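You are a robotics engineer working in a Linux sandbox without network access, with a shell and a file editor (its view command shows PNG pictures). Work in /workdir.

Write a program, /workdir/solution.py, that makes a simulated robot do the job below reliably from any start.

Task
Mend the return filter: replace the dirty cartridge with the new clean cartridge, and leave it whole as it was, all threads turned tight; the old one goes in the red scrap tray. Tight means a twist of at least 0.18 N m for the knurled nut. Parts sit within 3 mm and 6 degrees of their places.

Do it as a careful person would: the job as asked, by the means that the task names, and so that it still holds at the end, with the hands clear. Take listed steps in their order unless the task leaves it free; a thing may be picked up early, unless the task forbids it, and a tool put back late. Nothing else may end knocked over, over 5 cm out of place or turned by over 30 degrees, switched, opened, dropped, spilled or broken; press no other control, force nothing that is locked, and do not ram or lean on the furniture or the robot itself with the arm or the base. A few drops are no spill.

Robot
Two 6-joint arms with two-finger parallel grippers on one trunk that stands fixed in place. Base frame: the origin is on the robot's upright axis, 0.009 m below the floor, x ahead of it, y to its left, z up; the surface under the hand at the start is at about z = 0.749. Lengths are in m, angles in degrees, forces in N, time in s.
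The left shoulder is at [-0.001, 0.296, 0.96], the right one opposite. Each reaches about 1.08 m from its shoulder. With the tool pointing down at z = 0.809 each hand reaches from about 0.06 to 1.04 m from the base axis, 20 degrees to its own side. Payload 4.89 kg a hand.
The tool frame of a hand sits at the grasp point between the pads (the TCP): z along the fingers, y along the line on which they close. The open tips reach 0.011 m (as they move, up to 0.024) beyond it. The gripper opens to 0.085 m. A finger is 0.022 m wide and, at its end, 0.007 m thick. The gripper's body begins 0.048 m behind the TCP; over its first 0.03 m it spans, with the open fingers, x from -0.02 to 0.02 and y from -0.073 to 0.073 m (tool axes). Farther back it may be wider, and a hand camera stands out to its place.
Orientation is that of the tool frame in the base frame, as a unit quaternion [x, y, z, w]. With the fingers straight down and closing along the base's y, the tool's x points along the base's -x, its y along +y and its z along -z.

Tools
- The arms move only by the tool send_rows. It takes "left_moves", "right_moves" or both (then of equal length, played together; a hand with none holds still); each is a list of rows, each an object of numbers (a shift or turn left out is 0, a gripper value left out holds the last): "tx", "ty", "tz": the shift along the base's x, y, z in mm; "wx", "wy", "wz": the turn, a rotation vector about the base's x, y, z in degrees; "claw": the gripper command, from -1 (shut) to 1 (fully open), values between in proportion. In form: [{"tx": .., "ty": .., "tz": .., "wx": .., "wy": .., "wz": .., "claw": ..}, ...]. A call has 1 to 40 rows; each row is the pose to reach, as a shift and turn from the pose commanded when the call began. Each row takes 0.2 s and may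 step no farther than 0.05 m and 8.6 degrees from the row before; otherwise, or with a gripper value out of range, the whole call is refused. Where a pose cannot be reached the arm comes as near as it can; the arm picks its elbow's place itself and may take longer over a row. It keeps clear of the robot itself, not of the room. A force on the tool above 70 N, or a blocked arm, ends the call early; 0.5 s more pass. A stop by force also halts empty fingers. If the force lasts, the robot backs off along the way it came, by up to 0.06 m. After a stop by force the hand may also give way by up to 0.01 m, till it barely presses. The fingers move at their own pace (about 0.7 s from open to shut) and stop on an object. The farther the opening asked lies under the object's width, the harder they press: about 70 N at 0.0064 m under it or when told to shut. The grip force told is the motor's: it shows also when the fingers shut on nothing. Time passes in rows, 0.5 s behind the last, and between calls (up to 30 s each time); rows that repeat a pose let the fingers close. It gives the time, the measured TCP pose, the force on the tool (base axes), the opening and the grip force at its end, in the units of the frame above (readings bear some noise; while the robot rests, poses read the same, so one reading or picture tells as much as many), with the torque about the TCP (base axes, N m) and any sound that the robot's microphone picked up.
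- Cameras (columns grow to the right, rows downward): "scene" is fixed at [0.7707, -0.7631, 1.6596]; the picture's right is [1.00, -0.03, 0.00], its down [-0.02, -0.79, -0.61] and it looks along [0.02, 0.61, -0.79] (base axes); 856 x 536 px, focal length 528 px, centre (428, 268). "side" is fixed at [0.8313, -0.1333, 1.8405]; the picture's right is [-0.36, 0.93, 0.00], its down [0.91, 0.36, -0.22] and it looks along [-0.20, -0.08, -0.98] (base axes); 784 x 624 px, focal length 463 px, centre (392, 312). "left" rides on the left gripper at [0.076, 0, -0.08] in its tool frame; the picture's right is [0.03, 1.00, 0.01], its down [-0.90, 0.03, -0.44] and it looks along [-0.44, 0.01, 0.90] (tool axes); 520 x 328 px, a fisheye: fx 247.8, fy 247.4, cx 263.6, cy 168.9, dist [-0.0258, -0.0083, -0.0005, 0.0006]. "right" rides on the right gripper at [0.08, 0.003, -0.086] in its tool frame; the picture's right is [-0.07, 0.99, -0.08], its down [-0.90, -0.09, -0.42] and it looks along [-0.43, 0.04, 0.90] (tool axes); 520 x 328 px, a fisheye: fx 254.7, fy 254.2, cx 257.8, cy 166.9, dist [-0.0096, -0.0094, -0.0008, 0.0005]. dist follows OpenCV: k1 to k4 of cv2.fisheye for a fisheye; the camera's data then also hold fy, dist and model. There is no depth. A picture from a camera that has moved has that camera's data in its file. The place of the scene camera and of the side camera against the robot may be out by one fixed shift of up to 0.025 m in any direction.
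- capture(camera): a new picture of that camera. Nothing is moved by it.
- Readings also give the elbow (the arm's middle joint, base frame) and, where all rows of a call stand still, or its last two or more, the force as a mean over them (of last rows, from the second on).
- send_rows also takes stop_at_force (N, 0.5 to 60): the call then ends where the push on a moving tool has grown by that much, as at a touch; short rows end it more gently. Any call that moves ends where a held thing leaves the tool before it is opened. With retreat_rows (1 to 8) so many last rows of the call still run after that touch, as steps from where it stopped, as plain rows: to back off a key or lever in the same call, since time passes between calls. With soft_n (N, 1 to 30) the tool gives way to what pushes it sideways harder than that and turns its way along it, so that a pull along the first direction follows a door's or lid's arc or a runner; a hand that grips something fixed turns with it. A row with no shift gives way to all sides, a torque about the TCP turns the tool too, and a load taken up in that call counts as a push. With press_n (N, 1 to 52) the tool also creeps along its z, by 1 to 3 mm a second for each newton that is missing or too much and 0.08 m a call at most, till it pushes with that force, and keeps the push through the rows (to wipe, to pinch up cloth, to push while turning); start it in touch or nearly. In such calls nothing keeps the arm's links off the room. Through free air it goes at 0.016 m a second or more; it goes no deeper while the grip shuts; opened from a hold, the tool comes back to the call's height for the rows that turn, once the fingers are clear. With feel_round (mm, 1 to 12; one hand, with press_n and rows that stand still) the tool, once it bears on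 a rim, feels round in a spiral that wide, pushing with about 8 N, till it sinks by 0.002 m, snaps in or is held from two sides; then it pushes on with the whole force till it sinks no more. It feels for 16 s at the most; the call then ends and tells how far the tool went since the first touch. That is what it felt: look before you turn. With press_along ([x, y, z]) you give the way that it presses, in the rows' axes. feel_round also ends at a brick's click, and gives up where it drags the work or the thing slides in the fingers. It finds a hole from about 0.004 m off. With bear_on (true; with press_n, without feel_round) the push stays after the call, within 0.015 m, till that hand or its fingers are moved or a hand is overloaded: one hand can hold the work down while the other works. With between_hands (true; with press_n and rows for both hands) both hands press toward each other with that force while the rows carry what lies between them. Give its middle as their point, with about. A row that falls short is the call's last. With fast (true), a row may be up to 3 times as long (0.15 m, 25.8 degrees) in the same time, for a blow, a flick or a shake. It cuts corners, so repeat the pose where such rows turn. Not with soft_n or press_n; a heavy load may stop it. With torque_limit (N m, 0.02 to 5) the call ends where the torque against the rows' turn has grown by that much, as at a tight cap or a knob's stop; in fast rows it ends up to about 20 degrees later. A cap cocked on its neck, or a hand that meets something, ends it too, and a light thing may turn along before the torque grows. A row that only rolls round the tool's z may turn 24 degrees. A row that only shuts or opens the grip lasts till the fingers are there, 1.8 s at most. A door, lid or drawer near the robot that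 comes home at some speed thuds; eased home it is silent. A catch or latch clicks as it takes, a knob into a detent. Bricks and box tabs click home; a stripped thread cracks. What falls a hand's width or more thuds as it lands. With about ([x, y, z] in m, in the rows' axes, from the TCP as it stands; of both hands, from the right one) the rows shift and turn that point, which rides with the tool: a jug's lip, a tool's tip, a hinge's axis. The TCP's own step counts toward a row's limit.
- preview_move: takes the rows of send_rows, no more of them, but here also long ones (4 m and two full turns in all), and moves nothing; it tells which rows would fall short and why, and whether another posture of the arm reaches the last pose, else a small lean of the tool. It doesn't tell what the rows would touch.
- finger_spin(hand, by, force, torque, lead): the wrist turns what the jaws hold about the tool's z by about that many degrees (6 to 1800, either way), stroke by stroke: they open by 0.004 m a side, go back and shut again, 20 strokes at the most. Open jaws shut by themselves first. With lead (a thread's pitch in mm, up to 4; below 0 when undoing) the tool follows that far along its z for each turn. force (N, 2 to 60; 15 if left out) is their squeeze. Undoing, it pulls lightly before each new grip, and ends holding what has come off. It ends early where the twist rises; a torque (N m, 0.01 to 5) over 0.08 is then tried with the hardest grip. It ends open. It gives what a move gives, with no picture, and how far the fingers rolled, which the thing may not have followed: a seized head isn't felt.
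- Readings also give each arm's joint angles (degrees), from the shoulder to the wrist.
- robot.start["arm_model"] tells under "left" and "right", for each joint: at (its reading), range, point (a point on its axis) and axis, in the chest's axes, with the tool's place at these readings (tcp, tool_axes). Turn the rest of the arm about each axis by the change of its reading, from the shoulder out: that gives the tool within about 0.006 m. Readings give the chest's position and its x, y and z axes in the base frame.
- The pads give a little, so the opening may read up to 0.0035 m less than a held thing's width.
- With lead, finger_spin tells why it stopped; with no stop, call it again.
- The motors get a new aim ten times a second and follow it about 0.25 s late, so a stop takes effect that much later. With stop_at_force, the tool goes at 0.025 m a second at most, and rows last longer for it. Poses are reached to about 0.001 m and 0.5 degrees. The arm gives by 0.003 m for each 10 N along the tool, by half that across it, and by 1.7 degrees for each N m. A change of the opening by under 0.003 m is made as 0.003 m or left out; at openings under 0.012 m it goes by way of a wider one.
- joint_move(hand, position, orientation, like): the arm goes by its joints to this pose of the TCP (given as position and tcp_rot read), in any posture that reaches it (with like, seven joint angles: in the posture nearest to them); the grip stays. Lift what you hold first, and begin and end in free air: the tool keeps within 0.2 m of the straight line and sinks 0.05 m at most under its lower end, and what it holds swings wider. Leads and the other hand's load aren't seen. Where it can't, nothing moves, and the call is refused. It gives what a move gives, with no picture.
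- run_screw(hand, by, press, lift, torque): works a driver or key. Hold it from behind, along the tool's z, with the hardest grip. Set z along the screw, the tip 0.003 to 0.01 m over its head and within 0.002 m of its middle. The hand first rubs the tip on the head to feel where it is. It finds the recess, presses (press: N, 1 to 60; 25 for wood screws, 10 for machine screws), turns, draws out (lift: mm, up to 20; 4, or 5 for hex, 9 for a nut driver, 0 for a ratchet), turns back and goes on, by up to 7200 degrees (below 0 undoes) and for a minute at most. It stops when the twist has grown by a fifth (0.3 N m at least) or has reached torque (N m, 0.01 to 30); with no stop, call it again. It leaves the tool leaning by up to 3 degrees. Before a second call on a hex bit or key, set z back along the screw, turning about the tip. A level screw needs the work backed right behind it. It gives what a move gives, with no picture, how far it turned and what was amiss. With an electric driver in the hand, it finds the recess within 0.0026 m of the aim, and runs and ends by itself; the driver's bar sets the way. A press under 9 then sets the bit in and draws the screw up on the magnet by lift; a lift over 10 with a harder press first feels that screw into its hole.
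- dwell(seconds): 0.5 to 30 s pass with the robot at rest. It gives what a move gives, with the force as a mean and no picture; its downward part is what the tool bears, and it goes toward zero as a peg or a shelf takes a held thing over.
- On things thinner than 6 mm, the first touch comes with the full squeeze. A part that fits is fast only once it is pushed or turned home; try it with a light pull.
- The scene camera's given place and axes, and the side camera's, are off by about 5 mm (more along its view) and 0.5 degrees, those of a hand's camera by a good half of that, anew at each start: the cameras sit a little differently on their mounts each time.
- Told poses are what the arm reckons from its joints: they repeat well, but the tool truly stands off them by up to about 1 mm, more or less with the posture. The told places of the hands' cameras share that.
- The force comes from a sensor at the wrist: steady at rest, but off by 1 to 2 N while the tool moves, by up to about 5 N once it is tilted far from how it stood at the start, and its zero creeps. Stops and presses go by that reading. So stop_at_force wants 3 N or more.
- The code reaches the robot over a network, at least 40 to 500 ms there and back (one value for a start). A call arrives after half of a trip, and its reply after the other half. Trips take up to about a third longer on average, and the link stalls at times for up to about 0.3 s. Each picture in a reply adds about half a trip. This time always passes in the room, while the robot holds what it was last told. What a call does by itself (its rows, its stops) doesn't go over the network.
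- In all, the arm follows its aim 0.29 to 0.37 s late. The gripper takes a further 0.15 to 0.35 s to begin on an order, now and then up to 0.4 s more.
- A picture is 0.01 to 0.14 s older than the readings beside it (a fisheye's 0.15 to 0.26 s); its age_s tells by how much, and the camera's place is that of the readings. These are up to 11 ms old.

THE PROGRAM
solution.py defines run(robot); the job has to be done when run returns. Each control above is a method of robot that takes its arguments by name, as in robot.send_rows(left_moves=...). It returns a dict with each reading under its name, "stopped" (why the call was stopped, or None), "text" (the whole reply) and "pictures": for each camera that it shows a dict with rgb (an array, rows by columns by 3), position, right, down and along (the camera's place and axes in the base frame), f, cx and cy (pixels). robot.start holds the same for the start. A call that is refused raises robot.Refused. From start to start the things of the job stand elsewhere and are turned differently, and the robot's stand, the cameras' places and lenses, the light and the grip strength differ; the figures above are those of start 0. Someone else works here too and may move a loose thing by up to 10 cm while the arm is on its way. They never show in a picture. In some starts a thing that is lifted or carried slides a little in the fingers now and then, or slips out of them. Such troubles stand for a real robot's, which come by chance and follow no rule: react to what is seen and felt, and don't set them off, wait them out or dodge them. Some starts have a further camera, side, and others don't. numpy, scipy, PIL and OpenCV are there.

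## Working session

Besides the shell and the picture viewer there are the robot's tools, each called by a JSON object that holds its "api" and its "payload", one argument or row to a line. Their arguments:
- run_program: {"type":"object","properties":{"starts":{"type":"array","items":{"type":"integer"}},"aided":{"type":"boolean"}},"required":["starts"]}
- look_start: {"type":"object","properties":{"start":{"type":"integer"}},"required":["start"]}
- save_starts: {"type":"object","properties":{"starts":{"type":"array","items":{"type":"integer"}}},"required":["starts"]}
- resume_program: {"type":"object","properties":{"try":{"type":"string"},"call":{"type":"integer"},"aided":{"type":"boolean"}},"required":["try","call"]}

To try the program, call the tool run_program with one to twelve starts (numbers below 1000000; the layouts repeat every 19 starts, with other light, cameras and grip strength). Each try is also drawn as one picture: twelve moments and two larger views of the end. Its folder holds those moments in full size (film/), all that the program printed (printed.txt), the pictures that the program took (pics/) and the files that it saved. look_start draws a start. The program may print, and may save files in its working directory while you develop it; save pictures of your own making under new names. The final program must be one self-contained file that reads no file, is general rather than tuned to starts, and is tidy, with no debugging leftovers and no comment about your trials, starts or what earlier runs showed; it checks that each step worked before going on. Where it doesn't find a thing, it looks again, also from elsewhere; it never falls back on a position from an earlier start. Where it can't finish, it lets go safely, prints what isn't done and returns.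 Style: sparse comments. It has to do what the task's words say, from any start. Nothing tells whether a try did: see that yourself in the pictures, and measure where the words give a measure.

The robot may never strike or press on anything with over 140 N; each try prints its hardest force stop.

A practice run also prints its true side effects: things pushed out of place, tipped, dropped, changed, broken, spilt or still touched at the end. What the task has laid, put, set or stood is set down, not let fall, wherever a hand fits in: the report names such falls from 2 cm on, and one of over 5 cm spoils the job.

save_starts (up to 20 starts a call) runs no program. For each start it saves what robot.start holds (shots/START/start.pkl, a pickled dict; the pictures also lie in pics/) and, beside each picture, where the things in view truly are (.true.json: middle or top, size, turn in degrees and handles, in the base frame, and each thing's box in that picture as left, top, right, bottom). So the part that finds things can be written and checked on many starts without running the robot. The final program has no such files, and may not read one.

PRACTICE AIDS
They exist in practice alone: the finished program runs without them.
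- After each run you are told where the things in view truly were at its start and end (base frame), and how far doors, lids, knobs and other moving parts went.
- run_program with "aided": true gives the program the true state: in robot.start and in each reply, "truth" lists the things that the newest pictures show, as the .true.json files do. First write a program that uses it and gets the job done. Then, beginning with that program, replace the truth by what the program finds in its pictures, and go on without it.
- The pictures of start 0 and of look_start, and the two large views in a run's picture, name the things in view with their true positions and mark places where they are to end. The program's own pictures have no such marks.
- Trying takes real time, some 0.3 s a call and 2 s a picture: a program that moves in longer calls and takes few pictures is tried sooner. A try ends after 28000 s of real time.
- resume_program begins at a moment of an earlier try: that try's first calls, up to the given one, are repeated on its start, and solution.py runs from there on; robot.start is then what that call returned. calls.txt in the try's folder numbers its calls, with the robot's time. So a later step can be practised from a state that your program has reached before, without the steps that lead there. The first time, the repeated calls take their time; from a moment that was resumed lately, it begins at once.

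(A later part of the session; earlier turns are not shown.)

```bash
cd /workdir && cat src/10_camera.py src/20_shapes.py src/30_fit.py
```

```text
"""Changes the return filter's cartridge, guided by one hand's camera and by touch."""
from contextlib import suppress
from functools import lru_cache, partial
from itertools import chain, islice, product

import cv2
import numpy as np
from scipy.optimize import least_squares
from scipy.spatial.transform import Rotation

X, Y, Z = np.eye(3)
MM = 0.001


class Failed(Exception):
    """A step cannot be finished."""


class Setback(Exception):
    """A step went wrong in a way that another attempt may mend."""


def turn(axis, degrees):
    return cv2.Rodrigues(np.asarray(axis) * np.radians(degrees))[0]


def rotvec(matrix):
    return Rotation.from_matrix(matrix).as_rotvec(degrees=True)


def heading(degrees):
    return np.array([np.cos(np.radians(degrees)), np.sin(np.radians(degrees)), 0.0])


def bearing(vector):
    return float(np.degrees(np.arctan2(vector[1], vector[0])))


def wrap(angle, period=360.0):
    return (angle + period / 2) % period - period / 2


def norm(vector):
    return np.linalg.norm(vector, axis=-1)


def at_height(point, z):
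    return np.array([point[0], point[1], z])


class Pose:
    def __init__(self, p, R=None):
        self.p = np.array(p, float)
        self.R = np.eye(3) if R is None else R

    def __call__(self, points):
        return np.asarray(points) @ self.R.T + self.p

    def __mul__(self, other):
        return Pose(self(other.p), self.R @ other.R)

    def inverse(self):
        return Pose(-self.p @ self.R, self.R.T)

    def shifted(self, by):
        return Pose(self.p + by, self.R)

    def backed(self, by):
        return self.shifted(-by * self.R[:, 2])

    def turned(self, degrees):
        return Pose(self.p, self.R @ turn(Z, degrees))

    @property
    def yaw(self):
        return bearing(self.R[:, 0])

    @property
    def tilt(self):
        return float(np.degrees(np.arccos(np.clip(self.R[2, 2], -1, 1))))


def white_balance(picture):
    """Channel gains that make the picture's prevailing colour, that of bench and floor, grey."""
    rgb = cv2.blur(np.asarray(picture["rgb"], np.float32), (4, 4))[::4, ::4].reshape(-1, 3)
    rgb = rgb[(rgb.min(1) > 30) & (rgb.max(1) < 250)]
    tint = np.log(rgb / rgb[:, 1:2])
    grey = np.median(tint, 0)
    for _ in range(3):
        grey = np.average(tint, 0, rgb.min(1) ** 2 * np.exp(-(norm(tint - grey) / 0.13) ** 2))
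    return np.exp(-grey)


class View:
    """A picture with its camera; `mount` corrects a hand camera's place in the tool frame."""

    def __init__(self, picture, gains=None, tool=None, mount=np.zeros(6), screens=()):
        self.picture, self.tool, self.screens = picture, tool, list(screens)
        self.rgb = (picture["rgb"] * (white_balance(picture) if gains is None else gains)).astype(np.float32)
        self.focal = np.array([picture["f"], picture.get("fy", picture["f"])])
        self.centre = np.array([picture["cx"], picture["cy"]])
        self.dist = picture["dist"] if picture.get("model") == "fisheye" else None
        self.smooth = cv2.GaussianBlur(self.rgb, (0, 0), 1.0)
        self.tone = cv2.GaussianBlur(np.sqrt(self.rgb + 8) * 20, (0, 0), 0.7)
        self.remount(mount)

    def remount(self, mount):
        T = self.tool.R if self.tool else np.eye(3)
        axes = np.array([self.picture[k] for k in ("right", "down", "along")]).T
        self.eye = np.array(self.picture["position"]) + T @ mount[:3]
        self.axes = Rotation.from_rotvec(T @ mount[3:]).as_matrix() @ axes

    def bend(self, angle):
        if self.dist is None:
            return np.tan(np.minimum(angle, 1.5))
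        k, a = self.dist, np.minimum(angle, 1.5) ** 2
        return angle * (1 + a * (k[0] + a * (k[1] + a * (k[2] + a * k[3]))))

    def project(self, points):
        c = (np.asarray(points) - self.eye) @ self.axes
        r = np.hypot(c[..., 0], c[..., 1]) + 1e-12
        return self.centre + self.focal * c[..., :2] * (self.bend(np.arctan2(r, c[..., 2])) / r)[..., None]

    def rays(self, pixels):
        d = (np.asarray(pixels, float) - self.centre) / self.focal
        r = norm(d)[..., None] + 1e-12
        angles = np.linspace(0, 1.45, 1500)
        a = np.interp(r, self.bend(angles), angles)
        return np.concatenate([d / r * np.sin(a), np.cos(a)], -1) @ self.axes.T

    def on_plane(self, pixels, z):
        ray = self.rays(pixels)
        return self.eye + ray * (z - self.eye[2]) / np.minimum(ray[..., 2:], -1e-3)

    def inside(self, pixels, margin=3):
        h, w = self.rgb.shape[:2]
        u, v = pixels[..., 0], pixels[..., 1]
        ok = (u >= margin) & (v >= margin) & (u < w - 1 - margin) & (v < h - 1 - margin)
        return ok if self.dist is None else ok & (norm(pixels - self.centre) < 0.47 * w - margin)

    def sample(self, image, pixels):
        q = np.asarray(pixels, np.float32)
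        flat = q.ndim == 2
        q = q[None] if flat else q
        got = cv2.remap(image, q[..., 0], q[..., 1], cv2.INTER_LINEAR, borderMode=cv2.BORDER_REPLICATE)
        return got[0] if flat else got

    def sees(self, points, others=()):
        ok = self.inside(self.project(points))
        for shape, pose in self.screens + list(others):
            ok &= ~shape.hides(pose, points, self.eye)
        return ok

    def uncovered(self, others=(), margin=2):
        """The pixels that show neither the hand nor any of the other things."""
        covered = np.zeros(self.rgb.shape[:2], np.uint8)
        for shapes, grow in ((self.screens, 8), (others, margin)):
            for shape, pose in shapes:
                covered |= shape.silhouette(pose, self)
            covered = cv2.dilate(covered, np.ones((2 * grow + 1,) * 2))
        return (covered == 0) & self.inside(np.indices(covered.shape[::-1]).T, 8)

    def laid_out(self, mask, grid):
        return self.sample(mask.astype(np.float32), self.project(grid)) > 0.5


def plane_grid(centre, half, step):
    offsets = np.arange(-half, half + step / 2, step)
    return centre + offsets[None, :, None] * X + offsets[:, None, None] * Y


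def is_green(rgb):
    r, g, b = np.moveaxis(rgb, -1, 0)
    return (g > 1.07 * r + 2) & (g * g > 1.2 * r * b) & (g > b) & (b > 0.6 * g)


def is_orange(rgb):
    r, g, b = np.moveaxis(rgb, -1, 0)
    return (r > 1.35 * g) & (r > 1.6 * b) & (r > 35)


def is_brass(rgb):
    r, g, b = np.moveaxis(rgb, -1, 0)
    return (g > 1.5 * b + 5) & (r > 0.95 * g) & (r < 1.5 * g)


def blobs(mask, least):
    count, labels, stats, centres = cv2.connectedComponentsWithStats(mask.astype(np.uint8))
    order = sorted(range(1, count), key=lambda k: -stats[k, cv2.CC_STAT_AREA])
    return [(labels == k, centres[k]) for k in order if stats[k, cv2.CC_STAT_AREA] >= least]


def filled(blob):
    outline = cv2.convexHull(cv2.findNonZero(blob.astype(np.uint8)))
    return cv2.fillConvexPoly(np.zeros(blob.shape, np.uint8), outline, 1) > 0


def opened(mask, radius):
    disc = cv2.getStructuringElement(cv2.MORPH_ELLIPSE, (2 * radius + 1,) * 2)
    return cv2.morphologyEx(mask.astype(np.uint8), cv2.MORPH_OPEN, disc) > 0


def ring(radius, corners=24, x=0.0, y=0.0):
    a = np.arange(corners) * 2 * np.pi / corners
    return np.c_[x + radius * np.cos(a), y + radius * np.sin(a)]


def box(half_x, half_y, x=0.0, y=0.0):
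    return np.array([[half_x, half_y], [-half_x, half_y], [-half_x, -half_y], [half_x, -half_y]]) + [x, y]


def hull(*outlines):
    points = np.concatenate(outlines).astype(np.float32)
    return cv2.convexHull(points)[:, 0].astype(float)


class Shape:
    """Upright convex prisms (outline, foot, top) and flat marks (outline, height), given in mm."""

    def __init__(self, prisms, marks=(), size=1.0, spacing=1.5):
        k = size * MM
        self.spacing = spacing * k
        self.prisms = [(o * k, z0 * k, z1 * k) for o, z0, z1 in prisms]
        self.height = max(z1 for _, _, z1 in self.prisms)
        self.middle = Z * self.height / 2
        self.corners = [np.r_[np.c_[o, np.full(len(o), z0)], np.c_[o, np.full(len(o), z1)]]
                        for o, z0, z1 in self.prisms]
        self.radius = max(norm(o).max() for o, _, _ in self.prisms)
        self.planes = []
        for o, z0, z1 in self.prisms:
            side = np.roll(o, -1, 0) - o
            n = np.c_[side[:, 1], -side[:, 0], np.zeros(len(o))] / norm(side)[:, None]
            self.planes.append((np.r_[n, [Z, -Z]], np.r_[(n[:, :2] * o).sum(1), z1, -z0]))
        loops = [(o, z) for o, z0, z1 in self.prisms for z in (z0, z1)] + [(o * k, z * k) for o, z in marks]
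        self.rims = [np.concatenate(part) for part in zip(*(self.trace(o, z, self.spacing) for o, z in loops))]
        self.skin = np.concatenate([self.trace(o, z, 7 * MM)[0] for o, z0, z1 in self.prisms
                                    for z in np.linspace(z0, z1, 2 + int((z1 - z0) / 0.02))])

    @staticmethod
    def trace(outline, z, spacing):
        side = np.roll(outline, -1, 0) - outline
        ends = np.cumsum(norm(side))
        count = max(int(ends[-1] / spacing), 12)
        along = (np.arange(count) + 0.5) * ends[-1] / count
        i = np.searchsorted(ends, along)
        tangent = side[i] / norm(side[i])[:, None]
        points = outline[i] + side[i] - tangent * (ends[i] - along)[:, None]
        return np.c_[points, np.full(count, z)], np.c_[tangent, np.zeros(count)]

    def rested(self, R, spots):
        """Where the origin lies when the shape, turned by R, rests with its middle over the spots."""
        return spots - at_height(R @ self.middle, (np.concatenate(self.corners) @ R[2]).min())

    def hides(self, pose, points, eye):
        back = pose.inverse()
        start = back(points)
        ray = back(eye) - start
        hidden = np.zeros(start.shape[:-1], bool)
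        for normals, offsets in self.planes:
            gap = offsets - 0.15 * MM - start @ normals.T
            rate = ray @ normals.T + 1e-12
            enter = np.where(rate < 0, gap / rate, 0).max(-1)
            leave = np.where(rate > 0, gap / rate, 1).min(-1)
            hidden |= enter < leave
        return hidden

    def distance(self, pose, points):
        local = pose.inverse()(points)
        return np.min([(local @ normals.T - offsets).max(-1) for normals, offsets in self.planes], 0)

    def edges(self, pose, view, others=()):
        """Points and tangents, in the shape's frame, of the edges that the view can show."""
        eye = pose.inverse()(view.eye)
        points, tangents = [self.rims[0]], [self.rims[1]]
        for (o, z0, z1), (normals, offsets) in zip(self.prisms, self.planes):
            faces = (normals @ eye > offsets)[:-2]
            shown = faces != np.roll(faces, 1) if len(o) > 8 else faces | np.roll(faces, 1)
            heights = np.arange(z0 + self.spacing / 2, z1, self.spacing)
            for corner in o[shown]:
                points.append(np.c_[np.tile(corner, (len(heights), 1)), heights])
                tangents.append(np.tile(Z, (len(heights), 1)))
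        points, tangents = np.concatenate(points), np.concatenate(tangents)
        sight = (points - eye) / norm(points - eye)[:, None]
        ok = view.sees(pose(points), [(self, pose)] + list(others)) & (norm(np.cross(sight, tangents)) > 0.25)
        return points[ok], tangents[ok]

    def silhouette(self, pose, view):
        mask = np.zeros(view.rgb.shape[:2], np.uint8)
        for corners in self.corners:
            outline = cv2.convexHull(np.round(view.project(pose(corners)) * 8).astype(np.int32))
            cv2.fillConvexPoly(mask, outline, 1, shift=3)
        return mask > 0


def gap(one, other):
    """The distance between two solids, each a shape with its pose; negative where they overlap."""
    return min(a[0].distance(a[1], b[1](b[0].skin)).min() for a, b in ((one, other), (other, one)))


# The parts' drawings in mm; their true size is measured as one common factor.
BOLT_X, BOLT_Y, BOLT_TOP = 67.6, 43.1, 12.7
STUD_X, STUD_TOP, PITCH = 64.9, 77.3, 1.25
PLATE_TOP, FLANGE_TOP, COVER_FLANGE, DOME_TOP = 10.6, 60.6, 7.6, 49.5
BOWL_FLOOR, CARTRIDGE_TOP, VALVE_STUB = 17.6, 68.3, 9.8
FLANGE = hull(ring(31.4, 36), ring(13.7, 24, 64.5), ring(13.7, 24, -64.5))
BOLTS = np.array([[i * BOLT_X, j * BOLT_Y, BOLT_TOP] for i in (-1, 1) for j in (-1, 1)]) * MM
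DRAWINGS = {
    "housing": ([(box(78.5, 54), 0, PLATE_TOP), (ring(28), PLATE_TOP, 51.2), (box(10, 42), 20, 40),
                 (FLANGE, 51.2, FLANGE_TOP)]
                + [(ring(3.2, 12, x), FLANGE_TOP, STUD_TOP) for x in (-STUD_X, STUD_X)], [], 3.0),
    "cover": ([(FLANGE, 0, COVER_FLANGE), (ring(27.7, 36), COVER_FLANGE, 46.2), (ring(13.5, 6), 48.4, 63.4)],
              [(ring(4.3, 24, x), COVER_FLANGE) for x in (-STUD_X, STUD_X)], 2.0),
    "cartridge": ([(ring(21.2, 36), 3, CARTRIDGE_TOP)], [(ring(9), CARTRIDGE_TOP), (ring(9), 0)], 1.5),
    "valve": ([(ring(7.4), 0, VALVE_STUB), (ring(14.7), VALVE_STUB, 12.5), (ring(13.3, 6), 12.5, 25.5)],
              [(ring(6), 25.5)], 1.0),
    "nut": ([(ring(7.2), 0, 5.4), (ring(12.5), 5.4, 16.7)], [(ring(3.8), 16.7), (ring(3.8), 0)], 0.8),
}


def make_shape(kind, size):
    prisms, marks, spacing = DRAWINGS[kind]
    return Shape(prisms, marks, size, spacing)


def edge_offsets(view, points, tangents, reach):
    """For each model edge point: its pixel, its normal, and the offset and strength of the nearest real edge."""
    pixels = view.project(points)
    along = view.project(points + tangents * 0.2 * MM) - pixels
    normals = along[:, ::-1] * [1, -1] / (norm(along)[:, None] + 1e-12)
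    steps = np.arange(-reach - 1, reach + 1.01, 0.5)
    profile = view.sample(view.tone, pixels[:, None] + normals[:, None] * steps[:, None])
    slope = norm(profile[:, 2:] - profile[:, :-2])
    before, here, after, steps = slope[:, :-2], slope[:, 1:-1], slope[:, 2:], steps[2:-2]
    merit = np.sqrt(here) * ((here >= before) & (here > after)) * np.exp(-0.7 * (steps / reach) ** 2)
    pick = np.arange(len(points)), merit.argmax(1)
    a, b, c = before[pick], here[pick], after[pick]
    offsets = steps[pick[1]] + np.clip(0.25 * (a - c) / np.minimum(a - 2 * b + c, -1e-6), -0.25, 0.25)
    return pixels, normals, offsets, b * (merit[pick] > 0)


def fit_edges(shape, pose, views, slide=(X, Y), spin=(), others=(), reaches=(5, 3, 2, 1.5)):
    """Moves the shape along and about the given axes onto the pictures' edges; gives it with its support."""
    def moved(start, x):
        shift = sum((d * v * MM for d, v in zip(slide, x)), np.zeros(3))
        R = turn(sum((d * v for d, v in zip(spin, x[len(slide):])), np.zeros(3)), 1.0)
        middle = start(shape.middle)
        return Pose(middle + shift + R @ (start.p - middle), R @ start.R)

    count, support = len(slide) + len(spin), 0.0
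    for reach in reaches:
        rows = []
        for view in views:
            points, tangents = shape.edges(pose, view, others)
            if len(points) < 20:
                continue
            pixels, normals, offsets, strength = edge_offsets(view, pose(points), tangents @ pose.R.T, reach)
            rates = [((view.project(moved(pose, e * 0.1)(points)) - pixels) * normals).sum(1) * 10
                     for e in np.eye(count)]
            rows.append(np.column_stack(rates + [offsets, strength]))
        if not rows:
            return pose, 0.0
        rows = np.concatenate(rows)
        J, offsets, trust = rows[:, :-2], rows[:, -2], np.clip((rows[:, -1] - 5) / 10, 0, 1)
        x = np.zeros(count)
        for width in (reach, reach / 2, reach / 3):
            w = trust / (1 + ((offsets - J @ x) / width) ** 2)
            x = np.linalg.solve(J.T @ (J * w[:, None]) + 0.3 * np.eye(count), J.T @ (w * offsets))
        pose = moved(pose, x)
        support = float(np.mean(trust * np.exp(-0.5 * ((offsets - J @ x) / 0.9) ** 2)))
    return pose, support


def best_fit(shape, starts, views, **options):
    return max((fit_edges(shape, start, views, **options) for start in starts), key=lambda fit: fit[1])


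def edge_maps(view, known, slack):
    """For eight directions, how near each pixel is to an edge that the known solids do not explain."""
    gx, gy = (cv2.Sobel(view.tone, -1, *order) / 8 for order in ((1, 0), (0, 1)))
    doubled = np.arctan2(2 * (gx * gy).sum(2), (gx * gx - gy * gy).sum(2))
    strength = np.clip((np.hypot(norm(gx), norm(gy)) - 4) / 10, 0, 1) * view.uncovered()
    for shape, pose in known:
        for pixel in view.project(pose(shape.edges(pose, view, known)[0])):
            cv2.circle(strength, np.round(pixel).astype(int).tolist(), 2, 0, -1)
    maps = [strength * np.maximum(-np.cos(doubled - k * np.pi / 4), 0) for k in range(8)]
    return np.array([cv2.GaussianBlur(cv2.dilate(m, np.ones((slack, slack))), (0, 0), slack / 2) for m in maps])


def sweep(shape, R, footholds, views, maps):
    """Sets the shape, turned by R, on each foothold; gives the pose that meets most edges, with its score."""
    origins = shape.rested(R, footholds)
    pose, scores = Pose(np.median(origins, 0), R), np.zeros(len(origins))
    for view, chart in zip(views, maps):
        points, tangents = shape.edges(pose, view)
        every = slice(0, None, 1 + len(points) // 70)
        pixels = view.project(pose(points[every]))
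        along = view.project(pose((points + tangents * MM)[every])) - pixels
        bins = np.round(np.arctan2(along[:, 1], along[:, 0]) * 8 / np.pi).astype(int) % 8
        shifts = view.project(origins + R @ shape.middle) - view.project(pose(shape.middle))
        u, v = ((shifts[:, None, i] + pixels[:, i] + 0.5).astype(int).clip(0, chart.shape[2 - i] - 1) for i in (0, 1))
        scores += chart[bins, v, u].sum(1) / max(len(bins), 20)
    return Pose(origins[scores.argmax()], R), scores.max()
```

```bash
cd /workdir && cat src/40_arm.py src/45_bench.py src/50_scene.py
```

```text
DOWN = turn(Y, 180)
FULL_OPEN = 0.085
ROW_KEYS = ("tx", "ty", "tz", "wx", "wy", "wz")


def pointing(yaw, lean=0.0):
    """Fingers down with the camera behind them, seen along `yaw`; `lean` swings the tips forward."""
    return turn(Z, yaw) @ turn(Y, -lean) @ DOWN


def swing_and_yaw(R):
    axis = np.cross(-Z, R[:, 2])
    swing = axis / (norm(axis) + 1e-12) * np.degrees(np.arctan2(norm(axis), -R[2, 2]))
    return swing, bearing(turn(swing, -1.0) @ -R[:, 0])


def tip_reach(opening):
    return float(np.interp(opening, [0, 0.025, 0.045, 0.065, 0.085], [0.0237, 0.0238, 0.0218, 0.0177, 0.011]))


@lru_cache(maxsize=64)
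def hand_shape(opening, whole=True):
    half, tip = opening / MM / 2, tip_reach(opening) / MM
    pads = [(box(11.5, 5, 0, side * (half + 4)), tip - 40, tip + 0.5) for side in (-1, 1)]
    links = [(box(15, 14, 0, side * (half + 14)), -50, tip - 33) for side in (-1, 1)]
    body = [(box(38, 60), -80, -52)] + whole * [(box(20, 73), -78, -48), (box(38, 28, 70), -130, -72)]
    return Shape(pads + links + body, spacing=50)


class Linkage:
    """The arm's geometry: where its links lie for a tool pose."""

    def __init__(self, start, hand):
        model = start["arm_model"][hand]
        point, across = np.array(model["point"]), np.array(model["axis"][1])
        self.base = point[0] + start["chest position"]
        self.upper_side, self.fore_side, self.wrist_side = (point[[1, 3, 5]] - point[0]) @ across
        flat = point - np.outer(point @ across, across)
        self.upper, self.fore = norm(flat[3] - flat[1]), norm(flat[4] - flat[3])
        to_tool = np.array(model["tcp"]) - point[5]
        self.knuckle = abs(to_tool @ model["axis"][5])
        self.hand = np.sqrt(to_tool @ to_tool - self.knuckle ** 2)

    def azimuth(self, point):
        d = (point - self.base)[:2]
        return bearing(d) - np.degrees(np.arcsin(np.clip(self.wrist_side / norm(d), -1, 1)))

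    def solve(self, tool):
        """Gives the elbow's bend, the wrist's roll and the links as (end, end, radius), or None out of reach."""
        along = tool.R[:, 2]
        wrist = tool.p - self.hand * along
        ahead = heading(self.azimuth(wrist))
        across = np.cross(Z, ahead)
        knuckle = np.cross(along, across)
        if norm(knuckle) < 0.4:
            return None
        knuckle /= norm(knuckle)
        inner = wrist - self.knuckle * knuckle
        out, up = (inner - self.base) @ ahead, inner[2] - self.base[2]
        cosine = (out ** 2 + up ** 2 - self.upper ** 2 - self.fore ** 2) / (2 * self.upper * self.fore)
        if not -0.9 < cosine < 1:
            return None
        bend = np.arccos(cosine)
        rise = np.arctan2(up, out) + np.arctan2(self.fore * np.sin(bend), self.upper + self.fore * cosine)
        elbow = self.base + self.upper * (ahead * np.cos(rise) + Z * np.sin(rise))
        outer = inner + across * (self.fore_side - self.wrist_side)
        cap = across * np.sign(self.wrist_side) * 0.02
        links = [(self.base + across * self.upper_side, elbow + across * self.upper_side, 0.055),
                 (elbow + across * self.upper_side + cap, elbow - cap, 0.06),
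                 (elbow + across * self.fore_side, outer, 0.042), (outer - cap, inner, 0.044),
                 (inner - 0.025 * knuckle, wrist, 0.044), (wrist, tool.p - 0.09 * along, 0.044)]
        roll = np.degrees(np.arctan2(-tool.R[:, 1] @ knuckle, -tool.R[:, 0] @ knuckle))
        return np.degrees(bend), roll, links

    def reaches(self, tool, least_bend=18.0, most_roll=164.0):
        found = self.solve(tool)
        return found is not None and found[0] > least_bend and abs(found[1]) <= most_roll

    def within_reach(self, tool):
        back = heading(bearing(self.base - tool.p))
        nearer = (tool.shifted(back * by) for by in np.arange(0, 0.4, 0.004))
        return next((pose for pose in nearer if self.reaches(pose, 8, 180)), tool)

    def unwound(self, tool):
        """The tool's swing and yaw, the yaw counted within the wrist's range."""
        swing, yaw = swing_and_yaw(tool.R)
        across = heading(self.azimuth(tool.backed(self.hand).p) + 90)
        middle = bearing(turn(swing, -1.0) @ np.cross(tool.R[:, 2], across))
        return swing, middle + wrap(yaw - middle)

    def way(self, start, goal, shares):
        (swing0, yaw0), (swing1, yaw1) = self.unwound(start), self.unwound(goal)
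        length, angle = norm(goal.p - start.p), abs(yaw1 - yaw0) + norm(swing1 - swing0)
        return [Pose(start.p + f * (goal.p - start.p),
                     turn(swing0 + f * (swing1 - swing0), 1.0) @ pointing(yaw0 + f * (yaw1 - yaw0)))
                for f in shares(length, angle)]


def even(length, angle):
    return np.linspace(0, 1, 2 + int(length / 0.012 + angle / 8))


def eased(length, angle, stride):
    count = int(np.ceil(max(length / stride, angle / 8.0, 0.5))) + 2
    steps = np.minimum(np.minimum(np.arange(1, count + 1), np.arange(count, 0, -1)), 3)
    return np.cumsum(steps) / steps.sum()


class Arm:
    def __init__(self, robot, hand):
        self.robot, self.hand = robot, hand
        self.reading = robot.start
        self.linkage = Linkage(robot.start, hand)
        self.mount = np.zeros(6)
        self.gains = white_balance(robot.start["pictures"][hand])

    @property
    def tool(self):
        return Pose(self.reading[self.hand + "_position"],
                    Rotation.from_quat(self.reading[self.hand + "_tcp_rot"]).as_matrix())

    @property
    def opening(self):
        return self.reading[self.hand + "_gripper_width"]

    @property
    def force(self):
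        return np.array(self.reading[self.hand + "_ft_force"])

    def order(self, control, **options):
        """Calls a control that moves the arm; gives the reason if it stopped early."""
        try:
            self.reading = control(**options)
        except self.robot.Refused as why:
            raise Setback(f"a move was refused: {why}") from why
        dbg_reply(self, {k: v for k, v in options.items() if "moves" not in k and k != "hand"})  #dbg
        return self.reading["stopped"] or ""

    def send(self, rows, **options):
        return self.order(self.robot.send_rows, **{self.hand + "_moves": rows}, **options)

    def spin(self, **options):
        return self.order(self.robot.finger_spin, hand=self.hand, **options)

    @staticmethod
    def row(shift=np.zeros(3), spin=np.zeros(3), opening=None):
        row = dict(zip(ROW_KEYS, map(float, np.r_[shift / MM, spin])))
        if opening is not None:
            row["claw"] = float(np.clip(2 * opening / FULL_OPEN - 1, -1, 1))
        return row

    def move(self, *goals, opening=None, stride=0.03):
        """Runs through the goals on straight lines; gives the reason if it was stopped."""
        origin, poses = self.tool, []
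        for start, goal in zip((origin,) + goals, goals):
            if not poses or norm(goal.p - start.p) > MM or norm(rotvec(goal.R @ start.R.T)) > 0.5:
                poses += self.linkage.way(start, goal, partial(eased, stride=stride))
        while poses:
            rows = []
            while poses and len(rows) < 40 and norm(rotvec(poses[0].R @ origin.R.T)) < 170:
                last = self.linkage.within_reach(poses.pop(0))
                rows.append(self.row(last.p - origin.p, rotvec(last.R @ origin.R.T), opening))
            origin = last
            if self.send(rows) or norm(self.tool.p - last.p) > 0.008:
                return self.reading["stopped"] or "out of reach"
        return ""

    def withdraw(self, bench_z):
        rest = at_height(self.linkage.base + X * 0.36, bench_z + 0.45)
        self.move(Pose(at_height(self.tool.p, rest[2]), DOWN), Pose(rest, DOWN))

    def settle(self, goal, tolerance=0.45 * MM):
        """Corrects by small hops, since the joints ignore the tiniest steps."""
        for _ in range(5):
            error, twist = goal.p - self.tool.p, rotvec(goal.R @ self.tool.R.T)
            if norm(error[:2]) < tolerance and abs(error[2]) < 2 * tolerance and norm(twist) < 0.35:
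                return
            if norm(error) > 0.01 or norm(twist) > 3:
                stopped = self.move(goal)
            else:
                gain = 0.7 if norm(error) < 1.5 * MM else 1.0
                stopped = self.send([self.row(gain * error + Z * hop * MM, 0.7 * twist) for hop in (4, 4, 0, 0)])
            if stopped:
                return
            tolerance += 0.07 * MM

    def feel(self, shift, force=5.0, step=2.5 * MM):
        """Moves slowly until it meets something; tells whether it was stopped."""
        count = int(np.clip(np.ceil(norm(shift) / step), 1, 39))
        rows = [self.row(shift * (k + 1) / count) for k in range(count)]
        return bool(self.send(rows + rows[-1:], stop_at_force=force))

    def grip(self, opening):
        self.send([self.row(opening=opening)] * 3)

    def look(self):
        picture = self.robot.capture(camera=self.hand)["pictures"][self.hand]
        return View(picture, self.gains, self.tool, self.mount, [(hand_shape(self.opening, False), self.tool)])


# Things beside the board are taken to rise to this height across a verge of this width.
TALLEST, VERGE = 0.28, 0.1


class Board:
    """What views from above tell of the green board and of the things that stand round it."""
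    STEP = 2.5 * MM

    def __init__(self, views, centre):
        self.z = centre[2]
        self.grid = plane_grid(centre, 0.65, self.STEP)
        seen, green, plain = np.sum([self.read(view) for view in views], 0)
        patches = blobs(opened(green > 0.45 * seen, 3), 5000)
        if not patches:
            raise Failed("the board was not found")
        corners = cv2.boxPoints(cv2.minAreaRect(np.float32(self.grid[patches[0][0]][:, :2] / MM)))
        self.beyond = Shape([(hull(corners), 0, 2000)], spacing=500).distance(Pose(np.zeros(3)), self.grid)
        beside = (self.depth(seen > 0) > 0.02) & (self.beyond > 0) & (self.beyond < 0.3)
        self.to_clutter = self.depth(~opened((plain == 0) & beside, 11))

    def read(self, view):
        seen = view.laid_out(view.uncovered(), self.grid)
        relief = cv2.morphologyEx(cv2.blur(view.tone, (3, 3)), cv2.MORPH_GRADIENT, np.ones((3, 3))).max(2)
        plain = self.depth(view.laid_out(relief < 12, self.grid) & seen) > 0.012
        grey = view.laid_out(view.smooth.min(2) > 0.8 * view.smooth.max(2), self.grid)
        return seen, seen & view.laid_out(is_green(view.smooth), self.grid), opened(plain & grey, 12)

    def depth(self, mask):
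        return cv2.distanceTransform(mask.astype(np.uint8), cv2.DIST_L2, 5) * self.STEP

    def at(self, chart, points):
        cells = np.clip(np.round((points - self.grid[0, 0]) / self.STEP), 0, len(chart) - 1).astype(int)
        return chart[cells[..., 1], cells[..., 0]]

    def inset(self, points):
        return -self.at(self.beyond, points)

    def risk(self, links):
        """Grows as the arm nears the things seen beside the board, or the space where unseen ones may stand."""
        total, shares = np.zeros(2), np.linspace(0, 1, 14)[:, None]
        for a, b, radius in links[2:]:
            points = a + shares * (b - a)
            inset, height = self.inset(points), points[:, 2] - self.z
            aside, above = np.array([self.at(self.to_clutter, points) - 0.015, inset + VERGE]), height - TALLEST
            apart = np.where(aside > 0, np.hypot(aside, np.maximum(above, 0)), above)
            apart = np.maximum(apart, (height * VERGE + inset * TALLEST) / np.hypot(VERGE, TALLEST))
            total = np.maximum(total, radius + 0.03 - apart.min(1))
        return total[0] + 0.022 * np.tanh(total[1] / 0.055)

    def spots(self, near):
        spots = self.grid[::8, ::8][self.beyond[::8, ::8] < -0.075]
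        return spots[np.argsort(norm((spots - near)[:, :2]))]


TRAY_RIM, TRAY_FLOOR, BOARD_THICKNESS = 30, 4, 8
SEATS = {"cartridge": BOWL_FLOOR, "valve": BOWL_FLOOR + CARTRIDGE_TOP - VALVE_STUB, "cover": FLANGE_TOP,
         "nut": FLANGE_TOP + COVER_FLANGE}
# The least turn about its axis after which a thing is the same again; round things have none.
SYMMETRY = {"housing": 180, "tray": 180, "cover": 180, "valve": 60}
# The tilts, about its own x, at which a thing can rest.
RESTS = {"nut": (0, 45, 90, 180), "valve": (0, 54, 101, 180), "cartridge": (0, 90), "cover": (0, 95), "housing": (0,)}
# Roughly how many square mm a thing covers.
AREAS = {"nut": 500, "valve": 650, "cartridge": 2600, "cover": 7000, "housing": 18000, "tray": 19000}
FAIR_FIT, GOOD_FIT = 0.48, 0.6


class Thing:
    def __init__(self, name, kind, shape, seat=None):
        self.name, self.kind, self.shape, self.seat = name, kind, shape, seat
        self.pose, self.rise = None, 0.0
        self.seated, self.missing, self.certain = False, True, False

    @property
    def solid(self):
        return self.shape, self.pose

    @property
    def middle(self):
        return self.pose(self.shape.middle)

    @property
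    def small(self):
        return self.kind in ("nut", "valve")

    def spin(self, pose):
        return (Z,) if self.kind in SYMMETRY or 20 < pose.tilt < 160 else ()

    def orientations(self, tilt):
        yaws = range(0, 360 if tilt % 180 else SYMMETRY.get(self.kind, 1), 15 if self.small else 10)
        rolls = (0, 30) if (self.kind, tilt) == ("valve", 54) else (0,)
        return [turn(Z, yaw) @ turn(X, tilt) @ turn(Z, roll) for yaw in yaws for roll in rolls]

    def lost(self, how):
        """Marks the thing as to be looked for; gives the setback to raise."""
        self.seated, self.missing = False, True
        return Setback(f"the {self.name} {how}")


def tray_shape(length, width):
    x, y = length / 2, width / 2
    walls = [box(1.5, y, side * (x - 1.5)) for side in (-1, 1)] + [box(x, 1.5, 0, side * (y - 1.5)) for side in (-1, 1)]
    return Shape([(box(x, y), 0, TRAY_FLOOR)] + [(wall, 0, TRAY_RIM) for wall in walls], spacing=5)


def colour_of(kind, view):
    """The pixels that have the colour by which such a thing is told from others."""
    rgb = view.smooth
    if kind in SYMMETRY:
        return is_brass(rgb) if kind == "valve" else is_orange(rgb)
    green = is_green(rgb)
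    return (rgb.max(2) < 0.9 * np.median(rgb[green][:, 1] if green.sum() > 500 else rgb)) & ~green & ~is_orange(rgb)


class Scene:
    """Where the things of the job are."""

    def __init__(self, board, housing, size):
        def part(name, kind, x=0.0):
            return Thing(name, kind, make_shape(kind, size), Pose(np.array([x, 0, SEATS[kind]]) * self.unit))

        self.board, self.size, self.unit = board, size, size * MM
        self.housing = Thing("filter bowl", "housing", make_shape("housing", size))
        self.tray = Thing("scrap tray", "tray", None)
        fitted = [part("near nut", "nut", -STUD_X), part("far nut", "nut", STUD_X), part("cover", "cover"),
                  part("bypass valve", "valve"), part("dirty cartridge", "cartridge")]
        self.things = [self.housing, self.tray, part("clean cartridge", "cartridge"), *fitted]
        for thing in fitted:
            thing.seated, thing.missing, thing.certain = True, False, True
        self.place(self.housing, housing)

    def __getitem__(self, name):
        return next(thing for thing in self.things if thing.name == name)

    def place(self, thing, pose):
        thing.pose, thing.missing = pose, False
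        for part in self.things:
            if thing is self.housing and part.seated:
                part.pose = pose * part.seat

    def solids(self, *but):
        return [thing.solid for thing in self.things
                if not (thing in but or thing.missing or thing.seated and self.housing.missing)]

    def ground(self, points):
        return self.board.z - BOARD_THICKNESS * MM * (self.board.inset(points) < -3 * MM)

    def in_tray(self, thing):
        inside = self.tray.pose.inverse()(thing.pose(thing.shape.skin))
        return bool((np.abs(inside[:, :2]) < self.tray.shape.prisms[0][0].max(0)).all())

    def room(self, solids, *but):
        """How far the solids stay from the bench and from the things on it."""
        skin = np.concatenate([pose(shape.skin) for shape, pose in solids])
        low, high = skin.min(0) - 0.05, skin.max(0) + 0.05
        near = [(shape, pose) for shape, pose in self.solids(*but)
                if ((pose(shape.skin) > low) & (pose(shape.skin) < high)).all(1).any()]
        return min([(skin[:, 2] - self.ground(skin)).min()] + [gap(one, other) for one in solids for other in near])

    def link_room(self, links, *but):
        points = np.concatenate([np.linspace(a, b, 3 + int(norm(b - a) / 0.03)) for a, b, _ in links[2:]])
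        low = points[points[:, 2] < self.board.z + 0.22]
        if not len(low):
            return 1.0
        apart = [low[:, 2] - self.board.z] + [shape.distance(pose, low) for shape, pose in self.solids(*but)]
        return np.min(apart) - links[-1][2]

    def plausible(self, thing, pose, support, views):
        """Whether a fit has enough edges for it, and the thing's colour rather than the board's within them."""
        counts = np.array([0, 0, 1])
        for view in views:
            inner = thing.shape.silhouette(pose, view) & view.uncovered()
            counts += [colour_of(thing.kind, view)[inner].sum(), is_green(view.smooth)[inner].sum(), inner.sum()]
        dbg_pose(f"plausible{len(views)}", thing, pose, support, counts[:2] / counts[2])  #dbg
        return support > FAIR_FIT and (thing is self.housing or counts[0] / 0.15 > counts[2] > counts[1] / 0.35)

    def confirm(self, thing, view):
        """Refines the place of a thing that should be in the view; tells whether it is there."""
        if thing.seated:
            return self.confirm_seated(thing, [view])
        starts = [thing.pose] + [thing.pose.shifted(heading(a) * 5 * MM) for a in range(0, 360, 60)]
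        for tried in (starts[:1], starts):
            pose, support = best_fit(thing.shape, tried, [view], spin=thing.spin(thing.pose), others=self.solids(thing))
            if support > 0.65:
                break
        if not self.plausible(thing, pose, support, [view]):
            return False
        self.place(thing, pose)
        return True

    def confirm_seated(self, part, views):
        seat, others = self.housing.pose * part.seat, self.solids(part)
        rises = np.array([0, 4, 8] if part.kind == "nut" else [0]) * MM
        starts = [seat.turned(yaw).shifted(Z * rise) for rise in rises
                  for yaw in ((0, 20, -20) if part.kind == "valve" else (0,))]
        pose, _ = best_fit(part.shape, starts, views, slide=(Z,), spin=part.spin(seat), others=others)
        closest = fit_edges(part.shape, pose, views, others=others, reaches=(2, 1.5))
        part.rise = pose.p[2] - seat.p[2]
        dbg("rise", part.rise / MM)  #dbg
        if not self.plausible(part, *closest, views) or np.abs(part.rise - rises).min() > 3.5 * MM:
            return False
        part.seated = True
        self.place(part, Pose(seat.p, pose.R))
        return True

    def hints(self, thing, view):
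        """Places in the view where the thing might be, the likeliest first."""
        colour = colour_of(thing.kind, view)
        on_board = self.board.inset(view.on_plane(np.indices(colour.shape[::-1]).T, self.board.z)) > 6 * MM
        unknown = view.uncovered(self.solids(thing))
        masks = [colour & (view.uncovered() if thing.kind == "valve" else unknown),
                 unknown & (colour | on_board & ~is_green(view.smooth))]
        found = []
        for blob, centre in (item for mask in masks for item in blobs(opened(mask, 1), 25)):
            spot = view.on_plane(centre, self.board.z + (thing.shape.height if thing.shape else TRAY_RIM * MM) / 2)
            ratio = blob.sum() * (norm(spot - view.eye) / MM / view.focal[0]) ** 2 / AREAS[thing.kind]
            astray = max(-self.board.inset(spot), 0)
            cluttered = astray > 0.01 and self.board.at(self.board.to_clutter, spot) == 0
            if 0.2 < ratio < 2.5 and astray < 0.3 and colour[blob].mean() > 0.15 and not cluttered:
                found.append((abs(np.log(ratio)) + (astray > 0) + 5 * astray, spot))
        return [spot for _, spot in sorted(found, key=lambda item: item[0])]

    def footholds(self, thing, spot):
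        """Points on the free level surfaces round the spot."""
        flat = plane_grid(at_height(spot, 0), 0.025 + thing.shape.radius / 3, 1.5 * MM).reshape(-1, 3)
        points, solids = [flat + Z * self.ground(flat)[:, None]], self.solids(thing)
        for shape, pose in solids:
            for top in {top for _, _, top in shape.prisms if shape.radius > 0.018 and pose.tilt < 5}:
                level = flat + Z * (pose.p[2] + top)
                points.append(level[shape.distance(pose, level - Z * MM) < -0.5 * MM])
        points = np.concatenate(points)
        for shape, pose in solids:
            points = points[shape.distance(pose, points + Z * 3 * MM) > 0]
        return points

    def recognise(self, thing, spots, views):
        """Tries to make the thing out near the spots, however it may lie; gives its pose and their support."""
        if thing is self.tray:
            return self.measure_tray(spots[0], views)
        shape, others = thing.shape, self.solids(thing)
        maps = [edge_maps(view, others, 3 if thing.small else 5) for view in views]
        grounds = [points for points in (self.footholds(thing, spot) for spot in spots) if len(points)]
        fits = []
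        for tilt in RESTS[thing.kind]:
            swept = [sweep(shape, R, points, views, maps) for R in thing.orientations(tilt) for points in grounds]
            for start, _ in sorted(swept, key=lambda fit: -fit[1])[:3]:
                fits.append(fit_edges(shape, start, views, spin=thing.spin(start), others=others))
        fits.sort(key=lambda fit: -fit[1])
        dbg("fits", *[f"{p.tilt:.0f}:{s:.2f}" for p, s in fits])  #dbg
        if fits and thing.seat:
            pose, support = best_fit(shape, [start for start, _ in fits[:4]], views, slide=(X, Y, Z), spin=(X, Y, Z),
                                     others=others, reaches=(6, 5, 4, 3, 3, 2, 2, 1.5))
            dbg_pose("free", thing, pose, support)  #dbg
            if support > fits[0][1] + 0.08:
                fits = [(pose, support)]
        return fits[0] if fits and self.plausible(thing, *fits[0], views) else (None, 0.0)

    def measure_tray(self, spot, views):
        grid = plane_grid(at_height(spot, self.board.z), 0.13, MM)
        votes = np.zeros(grid.shape[:2])
        for view in views:
            near = norm(view.on_plane(np.indices(view.rgb.shape[1::-1]).T, spot[2]) - spot) < 0.13
            for blob, _ in blobs(is_orange(view.smooth) & near & view.uncovered(self.solids()), 500)[:1]:
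                votes += np.all([view.laid_out(filled(blob), grid + Z * z * MM) for z in (TRAY_FLOOR, TRAY_RIM)], 0)
        cells = np.float32(grid[votes >= 2][:, :2] / MM)
        if len(cells) < 0.5 * AREAS["tray"]:
            return None, 0.0
        (x, y), (length, width), yaw = cv2.minAreaRect(cells)
        dbg("tray", x, y, length, width, yaw, len(cells) / length / width)  #dbg
        if len(cells) < 0.85 * length * width:
            return None, 0.0
        self.tray.shape = tray_shape(length, width)
        return Pose([x * MM, y * MM, self.board.z], turn(Z, yaw)), 1.0
```

```bash
cd /workdir && cat dev/t11.py dev/t11.sh dev/dbg.py dev/hook.py dev/build.sh dev/sub.py; cat dev/util.py
```

```text
from util import *
from util import _S
import time
class Fake:
    class Refused(Exception): pass
    def __init__(s,start): s.start=start; s.r=dict(start); s.w=0.03
    def send_rows(s,**k):
        h='left' if 'left_moves' in k else 'right'; rows=k[h+'_moves']; prev=np.zeros(6)
        assert len(rows)<=40
        for r in rows:
            v=np.array([r[x] for x in ROW_KEYS]); assert norm(v[:3]-prev[:3])<50
            d=norm(rotvec(turn(v[3:],1)@turn(prev[3:],1).T)); assert d<8.6 or 'press_n' in k,d
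            prev=v
        r=dict(s.r); r[h+'_position']=np.array(r[h+'_position'])+v[:3]*MM
        r[h+'_tcp_rot']=Rotation.from_matrix(turn(v[3:],1)@Rotation.from_quat(r[h+'_tcp_rot']).as_matrix()).as_quat()
        if 'claw' in rows[-1]: r[h+'_gripper_width']=max((rows[-1]['claw']+1)/2*.085,s.w)
        r['stopped']=None; r['text']=''; s.r=r; _S.n+=1; return r
def setup(d,n):
    st,scene=dbg_restore(d,n); start=pickle.load(open(d+'/log.pkl','rb')); f=Fake(start)
    arm=Arm(f,st['hand']); arm.look=lambda:None; hand=Hand(arm,scene)
    hand.regard=lambda p:None; hand.regard_held=lambda v:None; hand.expect=lambda t,v:None
    def find(p,views=()): p.missing=False
    hand.find=find
    rr=hand.reach_round
    def r2(part,grip,width): f.w=width; return rr(part,grip,width)
    hand.reach_round=r2
    return hand,scene
if __name__=='__main__':
    rng=np.random.default_rng(int(sys.argv[1]))
    for d,n in (('runs/013_start2',114),('runs/013_start11',124),('runs/013_start4',113)):
      ns=sorted(int(f.split('state')[1][:-4]) for f in glob.glob(d+'/state*')); n=ns[5]
      for name,tilt in (('near nut',180),('near nut',90),('bypass valve',101),('bypass valve',54),('bypass valve',180),('clean cartridge',90),('cover',95)):
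        hand,scene=setup(d,n); p=scene[name]
        while True:
            R=turn(Z,rng.uniform(0,360))@turn(X,tilt); uv=[rng.uniform(-.15,.25),rng.uniform(-.1,.25),0]; spot=scene.housing.pose(uv); spot[2]=scene.ground(spot)
            if abs(uv[0])<.07 and abs(uv[1])<.05: spot[2]+=.0107
            p.pose=Pose(p.shape.rested(R,spot),R)
            if min(gap(p.solid,o) for o in scene.solids(p))>-0.0005: break
        print('==',d,name,tilt,np.round(uv,3),round(bearing(R[:,2]))); t0=time.time(); _S.n=0
        try: hand.pick(p,(0,) if p.kind=='nut' else LEANS)
        except (Failed,Setback) as e: print('FAILED',e)
        print('time',round(time.time()-t0,1))
timeout 550 python3 t11.py $1 2>&1 | grep -v " take \(near\|byp\|cle\|cov\)" | sed -E 's/\[[^]]*\] \(array\(\[ *([-0-9]+)[^,]*, *([-0-9]+).*risk (.*)/(\1,\2;\3)/; s/^#[0-9]+ //; s/(r)ound [a-z ]+|(l)owered [a-z ]+/\1\2/; s/regrasp/|/' | tr '\n' ' ' | sed 's/== runs.013_/\n/g'


class _S:
    n, truth, job, quiet = 0, None, None, False


def _fmt(x):
    if isinstance(x, (float, np.floating)): return f"{x:.4g}"
    if isinstance(x, np.ndarray): return "[" + " ".join(f"{v:.4f}" if np.abs(x).max() < 1.3 and abs(x[-1]) > 0.7 and len(x) == 3 and x[0] > 0.3 else f"{v:.2g}" for v in x) + "]"
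    if isinstance(x, dict): return " ".join(f"{k}:{v}" for k, v in x.items())
    return str(x)


def dbg(*a):
    if not _S.quiet: print(f"#{_S.n}", *map(_fmt, a), file=_S.out, flush=True)


def dbg_job(job):
    _S.job = job


def dbg_state(job, step, part):
    if _S.out.name != "dbg.txt": return
    import pickle
    s, h = job.scene, job.hand
    pk = lambda p: p and (p.p, p.R)
    if not hasattr(_S, "board"):
        _S.board = 1
        pickle.dump(vars(s.board), open("board.pkl", "wb"))
    pickle.dump(dict(hand=job.arm.hand, mount=job.arm.mount, gains=job.arm.gains, size=s.size, step=(step.__name__, part.name),
                     things={t.name: (pk(t.pose), t.seated, t.missing) for t in s.things}, linkage=vars(job.arm.linkage),
                     tray=s.tray.shape and s.tray.shape.prisms[0][0], held=h.held and h.held.name, hold=pk(h.hold)),
                open(f"state{_S.n}.pkl", "wb"))


def dbg_reply(arm, options):
    r = arm.reading
    s = r["stopped"] or ""
    if "by" in options or s and "changed by as much" not in s:
        dbg("   reply t", r["t"], options, arm.tool.p, "w", arm.opening, "F", r[arm.hand + "_ft_force"], s)
    extra = [l for l in r["text"].split("\n") if l and not l.startswith(("left", "right", "chest", "t:", "stops so", "stopped in row", "truth"))]
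    if extra and "by" not in options: dbg("   text", str(extra)[:300])


def dbg_pose(tag, thing, pose, *more):
    m = pose(thing.shape.middle)
    key = "knurled nut" if thing.kind == "nut" else thing.name
    near = [t for t in _S.truth or [] if key in t["name"] and "centre" in t]
    note = ""
    if near:
        t = min(near, key=lambda t: norm(t["centre"] - m))
        note = f"| err {np.round((m - t['centre']) / MM, 1)} true yaw {t['yaw']} tilt {t['tilt']}"
    dbg(tag, thing.name, m, f"yaw {pose.yaw:.1f} tilt {pose.tilt:.0f}", *more, note)


_S.out = open("dbg.txt", "w")


def dbg_restore(d, n):
    import pickle
    st = pickle.load(open(f"{d}/state{n}.pkl", "rb"))
    board = Board.__new__(Board); vars(board).update(pickle.load(open(f"/tmp/board_{d[5:]}.pkl" if "013_" in d else f"{d}/board.pkl", "rb")))
    scene = Scene(board, Pose(*st["things"]["filter bowl"][0]), st["size"])
    if st["tray"] is not None: scene.tray.shape = tray_shape(*st["tray"].max(0) * 2000)
    for t in scene.things:
        p, t.seated, t.missing = st["things"][t.name]; t.pose = p and Pose(*p)
    return st, scene


import pickle as _pickle, sys as _sys, time as _time, traceback as _tb
np.set_printoptions(precision=4, suppress=True, linewidth=200)


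class _Recorder:
    def __init__(self, robot):
        self._robot, self.start, self.Refused = robot, robot.start, robot.Refused
        self._file, self._n = open("log.pkl", "wb"), 0
        _pickle.dump(robot.start, self._file)

    def __getattr__(self, name):
        def call(**options):
            self._n += 1
            where = "/".join(f.name for f in _tb.extract_stack()[:-1] if f.filename == call.__code__.co_filename)
            try:
                reply = getattr(self._robot, name)(**options)
            except self.Refused as why:
                print(f"#{self._n} REFUSED {where} {why}")
                _pickle.dump((name, options, str(why), where), self._file)
                raise
            kept = dict(reply)
            _S.n, _S.truth = self._n, reply.get("truth") or _S.truth
            kept["pictures"] = {k: dict(p, rgb=cv2.imencode(".png", p["rgb"])[1]) for k, p in reply.get("pictures", {}).items()}
            _pickle.dump((name, options, kept, where), self._file)
            self._file.flush()
            return reply
        return call


_run = run


def run(robot):
    try:
        _run(_Recorder(robot))
    finally:
        print("cpu", _time.process_time())
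#!/bin/bash
# build.sh [extra files...]: src + extras -> solution.py ; no extras = final (drops dbg lines)
cd /workdir
if [ $# -eq 0 ]; then cat src/*.py | grep -v '#dbg$' > solution.py; else cat src/*.py "$@" > solution.py; fi
python3 -m py_compile solution.py && wc -l solution.py
def sub(f,a,b):
    import glob
    f=glob.glob(f'/workdir/src/{f}*')[0] if f.isdigit() else f
    s=open(f).read(); assert s.count(a)==1,(f,s.count(a),a); open(f,'w').write(s.replace(a,b,1))
import glob,pickle,os
os.chdir('/workdir')
for f in sorted(glob.glob('src/*.py')): exec(compile(open(f).read(),f,'exec'))
np.set_printoptions(precision=4,suppress=True,linewidth=170)
FIX0=np.load('dev/fix0.npy')[6:]
def load(f,mount=FIX0):
    d=pickle.load(open(f,'rb')); v=View(d['pic'],np.ones(3),Pose(d['p'],Rotation.from_quat(d['q']).as_matrix()),mount); v.w=d['w']; return v
def overlay(v,items,size=440,pad=1.25):
    pts=np.concatenate([v.project(p(s.edges(p,v,[i for i in items if i[1] is not p])[0])) for s,p in items])
    lo,hi=pts.min(0),pts.max(0); c=(lo+hi)/2; k=size/((hi-lo).max()*pad)
    M=np.array([[k,0,size/2-k*c[0]],[0,k,size/2-k*c[1]]])
    im=cv2.warpAffine((255*(v.rgb/255)**0.7),M,(size,size),flags=cv2.INTER_CUBIC).clip(0,255).astype(np.uint8)[...,::-1].copy()
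    for q in pts: cv2.circle(im,tuple(np.round((q*k+M[:,2])*8).astype(int).tolist()),7,(255,255,0),-1,cv2.LINE_AA,3)
    return im
def sheet(ims,cols,out='pics/z.png'):
    ims=list(ims)+[ims[0]*0]*(-len(ims)%cols)
    cv2.imwrite(out,np.vstack([np.hstack(ims[i:i+cols]) for i in range(0,len(ims),cols)]))
def read_log(run):
    d=run if '/' in str(run) else glob.glob(f'runs/{int(run):03d}_*')[0]
    f=open(d+'/log.pkl','rb'); start=pickle.load(f); calls=[]
    while True:
        try: calls.append(pickle.load(f))
        except EOFError: return start,calls
def unpack_reply(r):
    return dict(r,pictures={k:dict(p,rgb=cv2.imdecode(p['rgb'],1)) for k,p in r['pictures'].items()})
class Diverged(BaseException): pass
class Replay:
    class Refused(Exception): pass
    def __init__(s,run,stop=None): s.start,s.calls=read_log(run); s.n=0; s.stop=stop or len(s.calls); s.truth=s.start.get('truth')
    def __getattr__(s,name):
        def call(**k):
            if s.n>=s.stop or s.calls[s.n][0]!=name: raise Diverged(f'{s.n} {name}')
            r=s.calls[s.n][2]; s.n+=1
            if isinstance(r,str): raise s.Refused(r)
            _S.n=s.n; _S.truth=r.get("truth") or _S.truth
            return unpack_reply(r)
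        return call
def log_views(run,mount=np.zeros(6)):
    start,calls=read_log(run); last=start; out=[]
    for n,(name,k,r,where) in enumerate(calls,1):
        if isinstance(r,str): continue
        if name!='capture': last=r; continue
        h=k['camera']
        if h not in('left','right'): continue
        t=Pose(last[h+'_position'],Rotation.from_quat(last[h+'_tcp_rot']).as_matrix()); w=last[h+'_gripper_width']
        v=View(unpack_reply(r)['pictures'][h],white_balance(start['pictures'][h]),t,mount,[(hand_shape(w,False),t)])
        v.n,v.where,v.truth,v.w=n,where,r.get('truth'),w; out.append(v)
    return start,out
def raw(v,scale=1):
    im=cv2.resize(v.rgb.clip(0,255).astype(np.uint8)[...,::-1],None,fx=scale,fy=scale,interpolation=cv2.INTER_AREA).copy()
    cv2.putText(im,f"{getattr(v,'n','')} {getattr(v,'where','')[-40:]}",(4,14),0,0.4,(0,255,255),1); return im
import sys
exec(open('dev/dbg.py').read().replace('open("dbg.txt", "w")','sys.stdout'))
def replay(d,stop=None,quiet=False):
    r=Replay(d,stop); _S.quiet=quiet
    try: run(r)
    except Diverged as e: print('diverged',e)
    _S.quiet=False
    return _S.job
```

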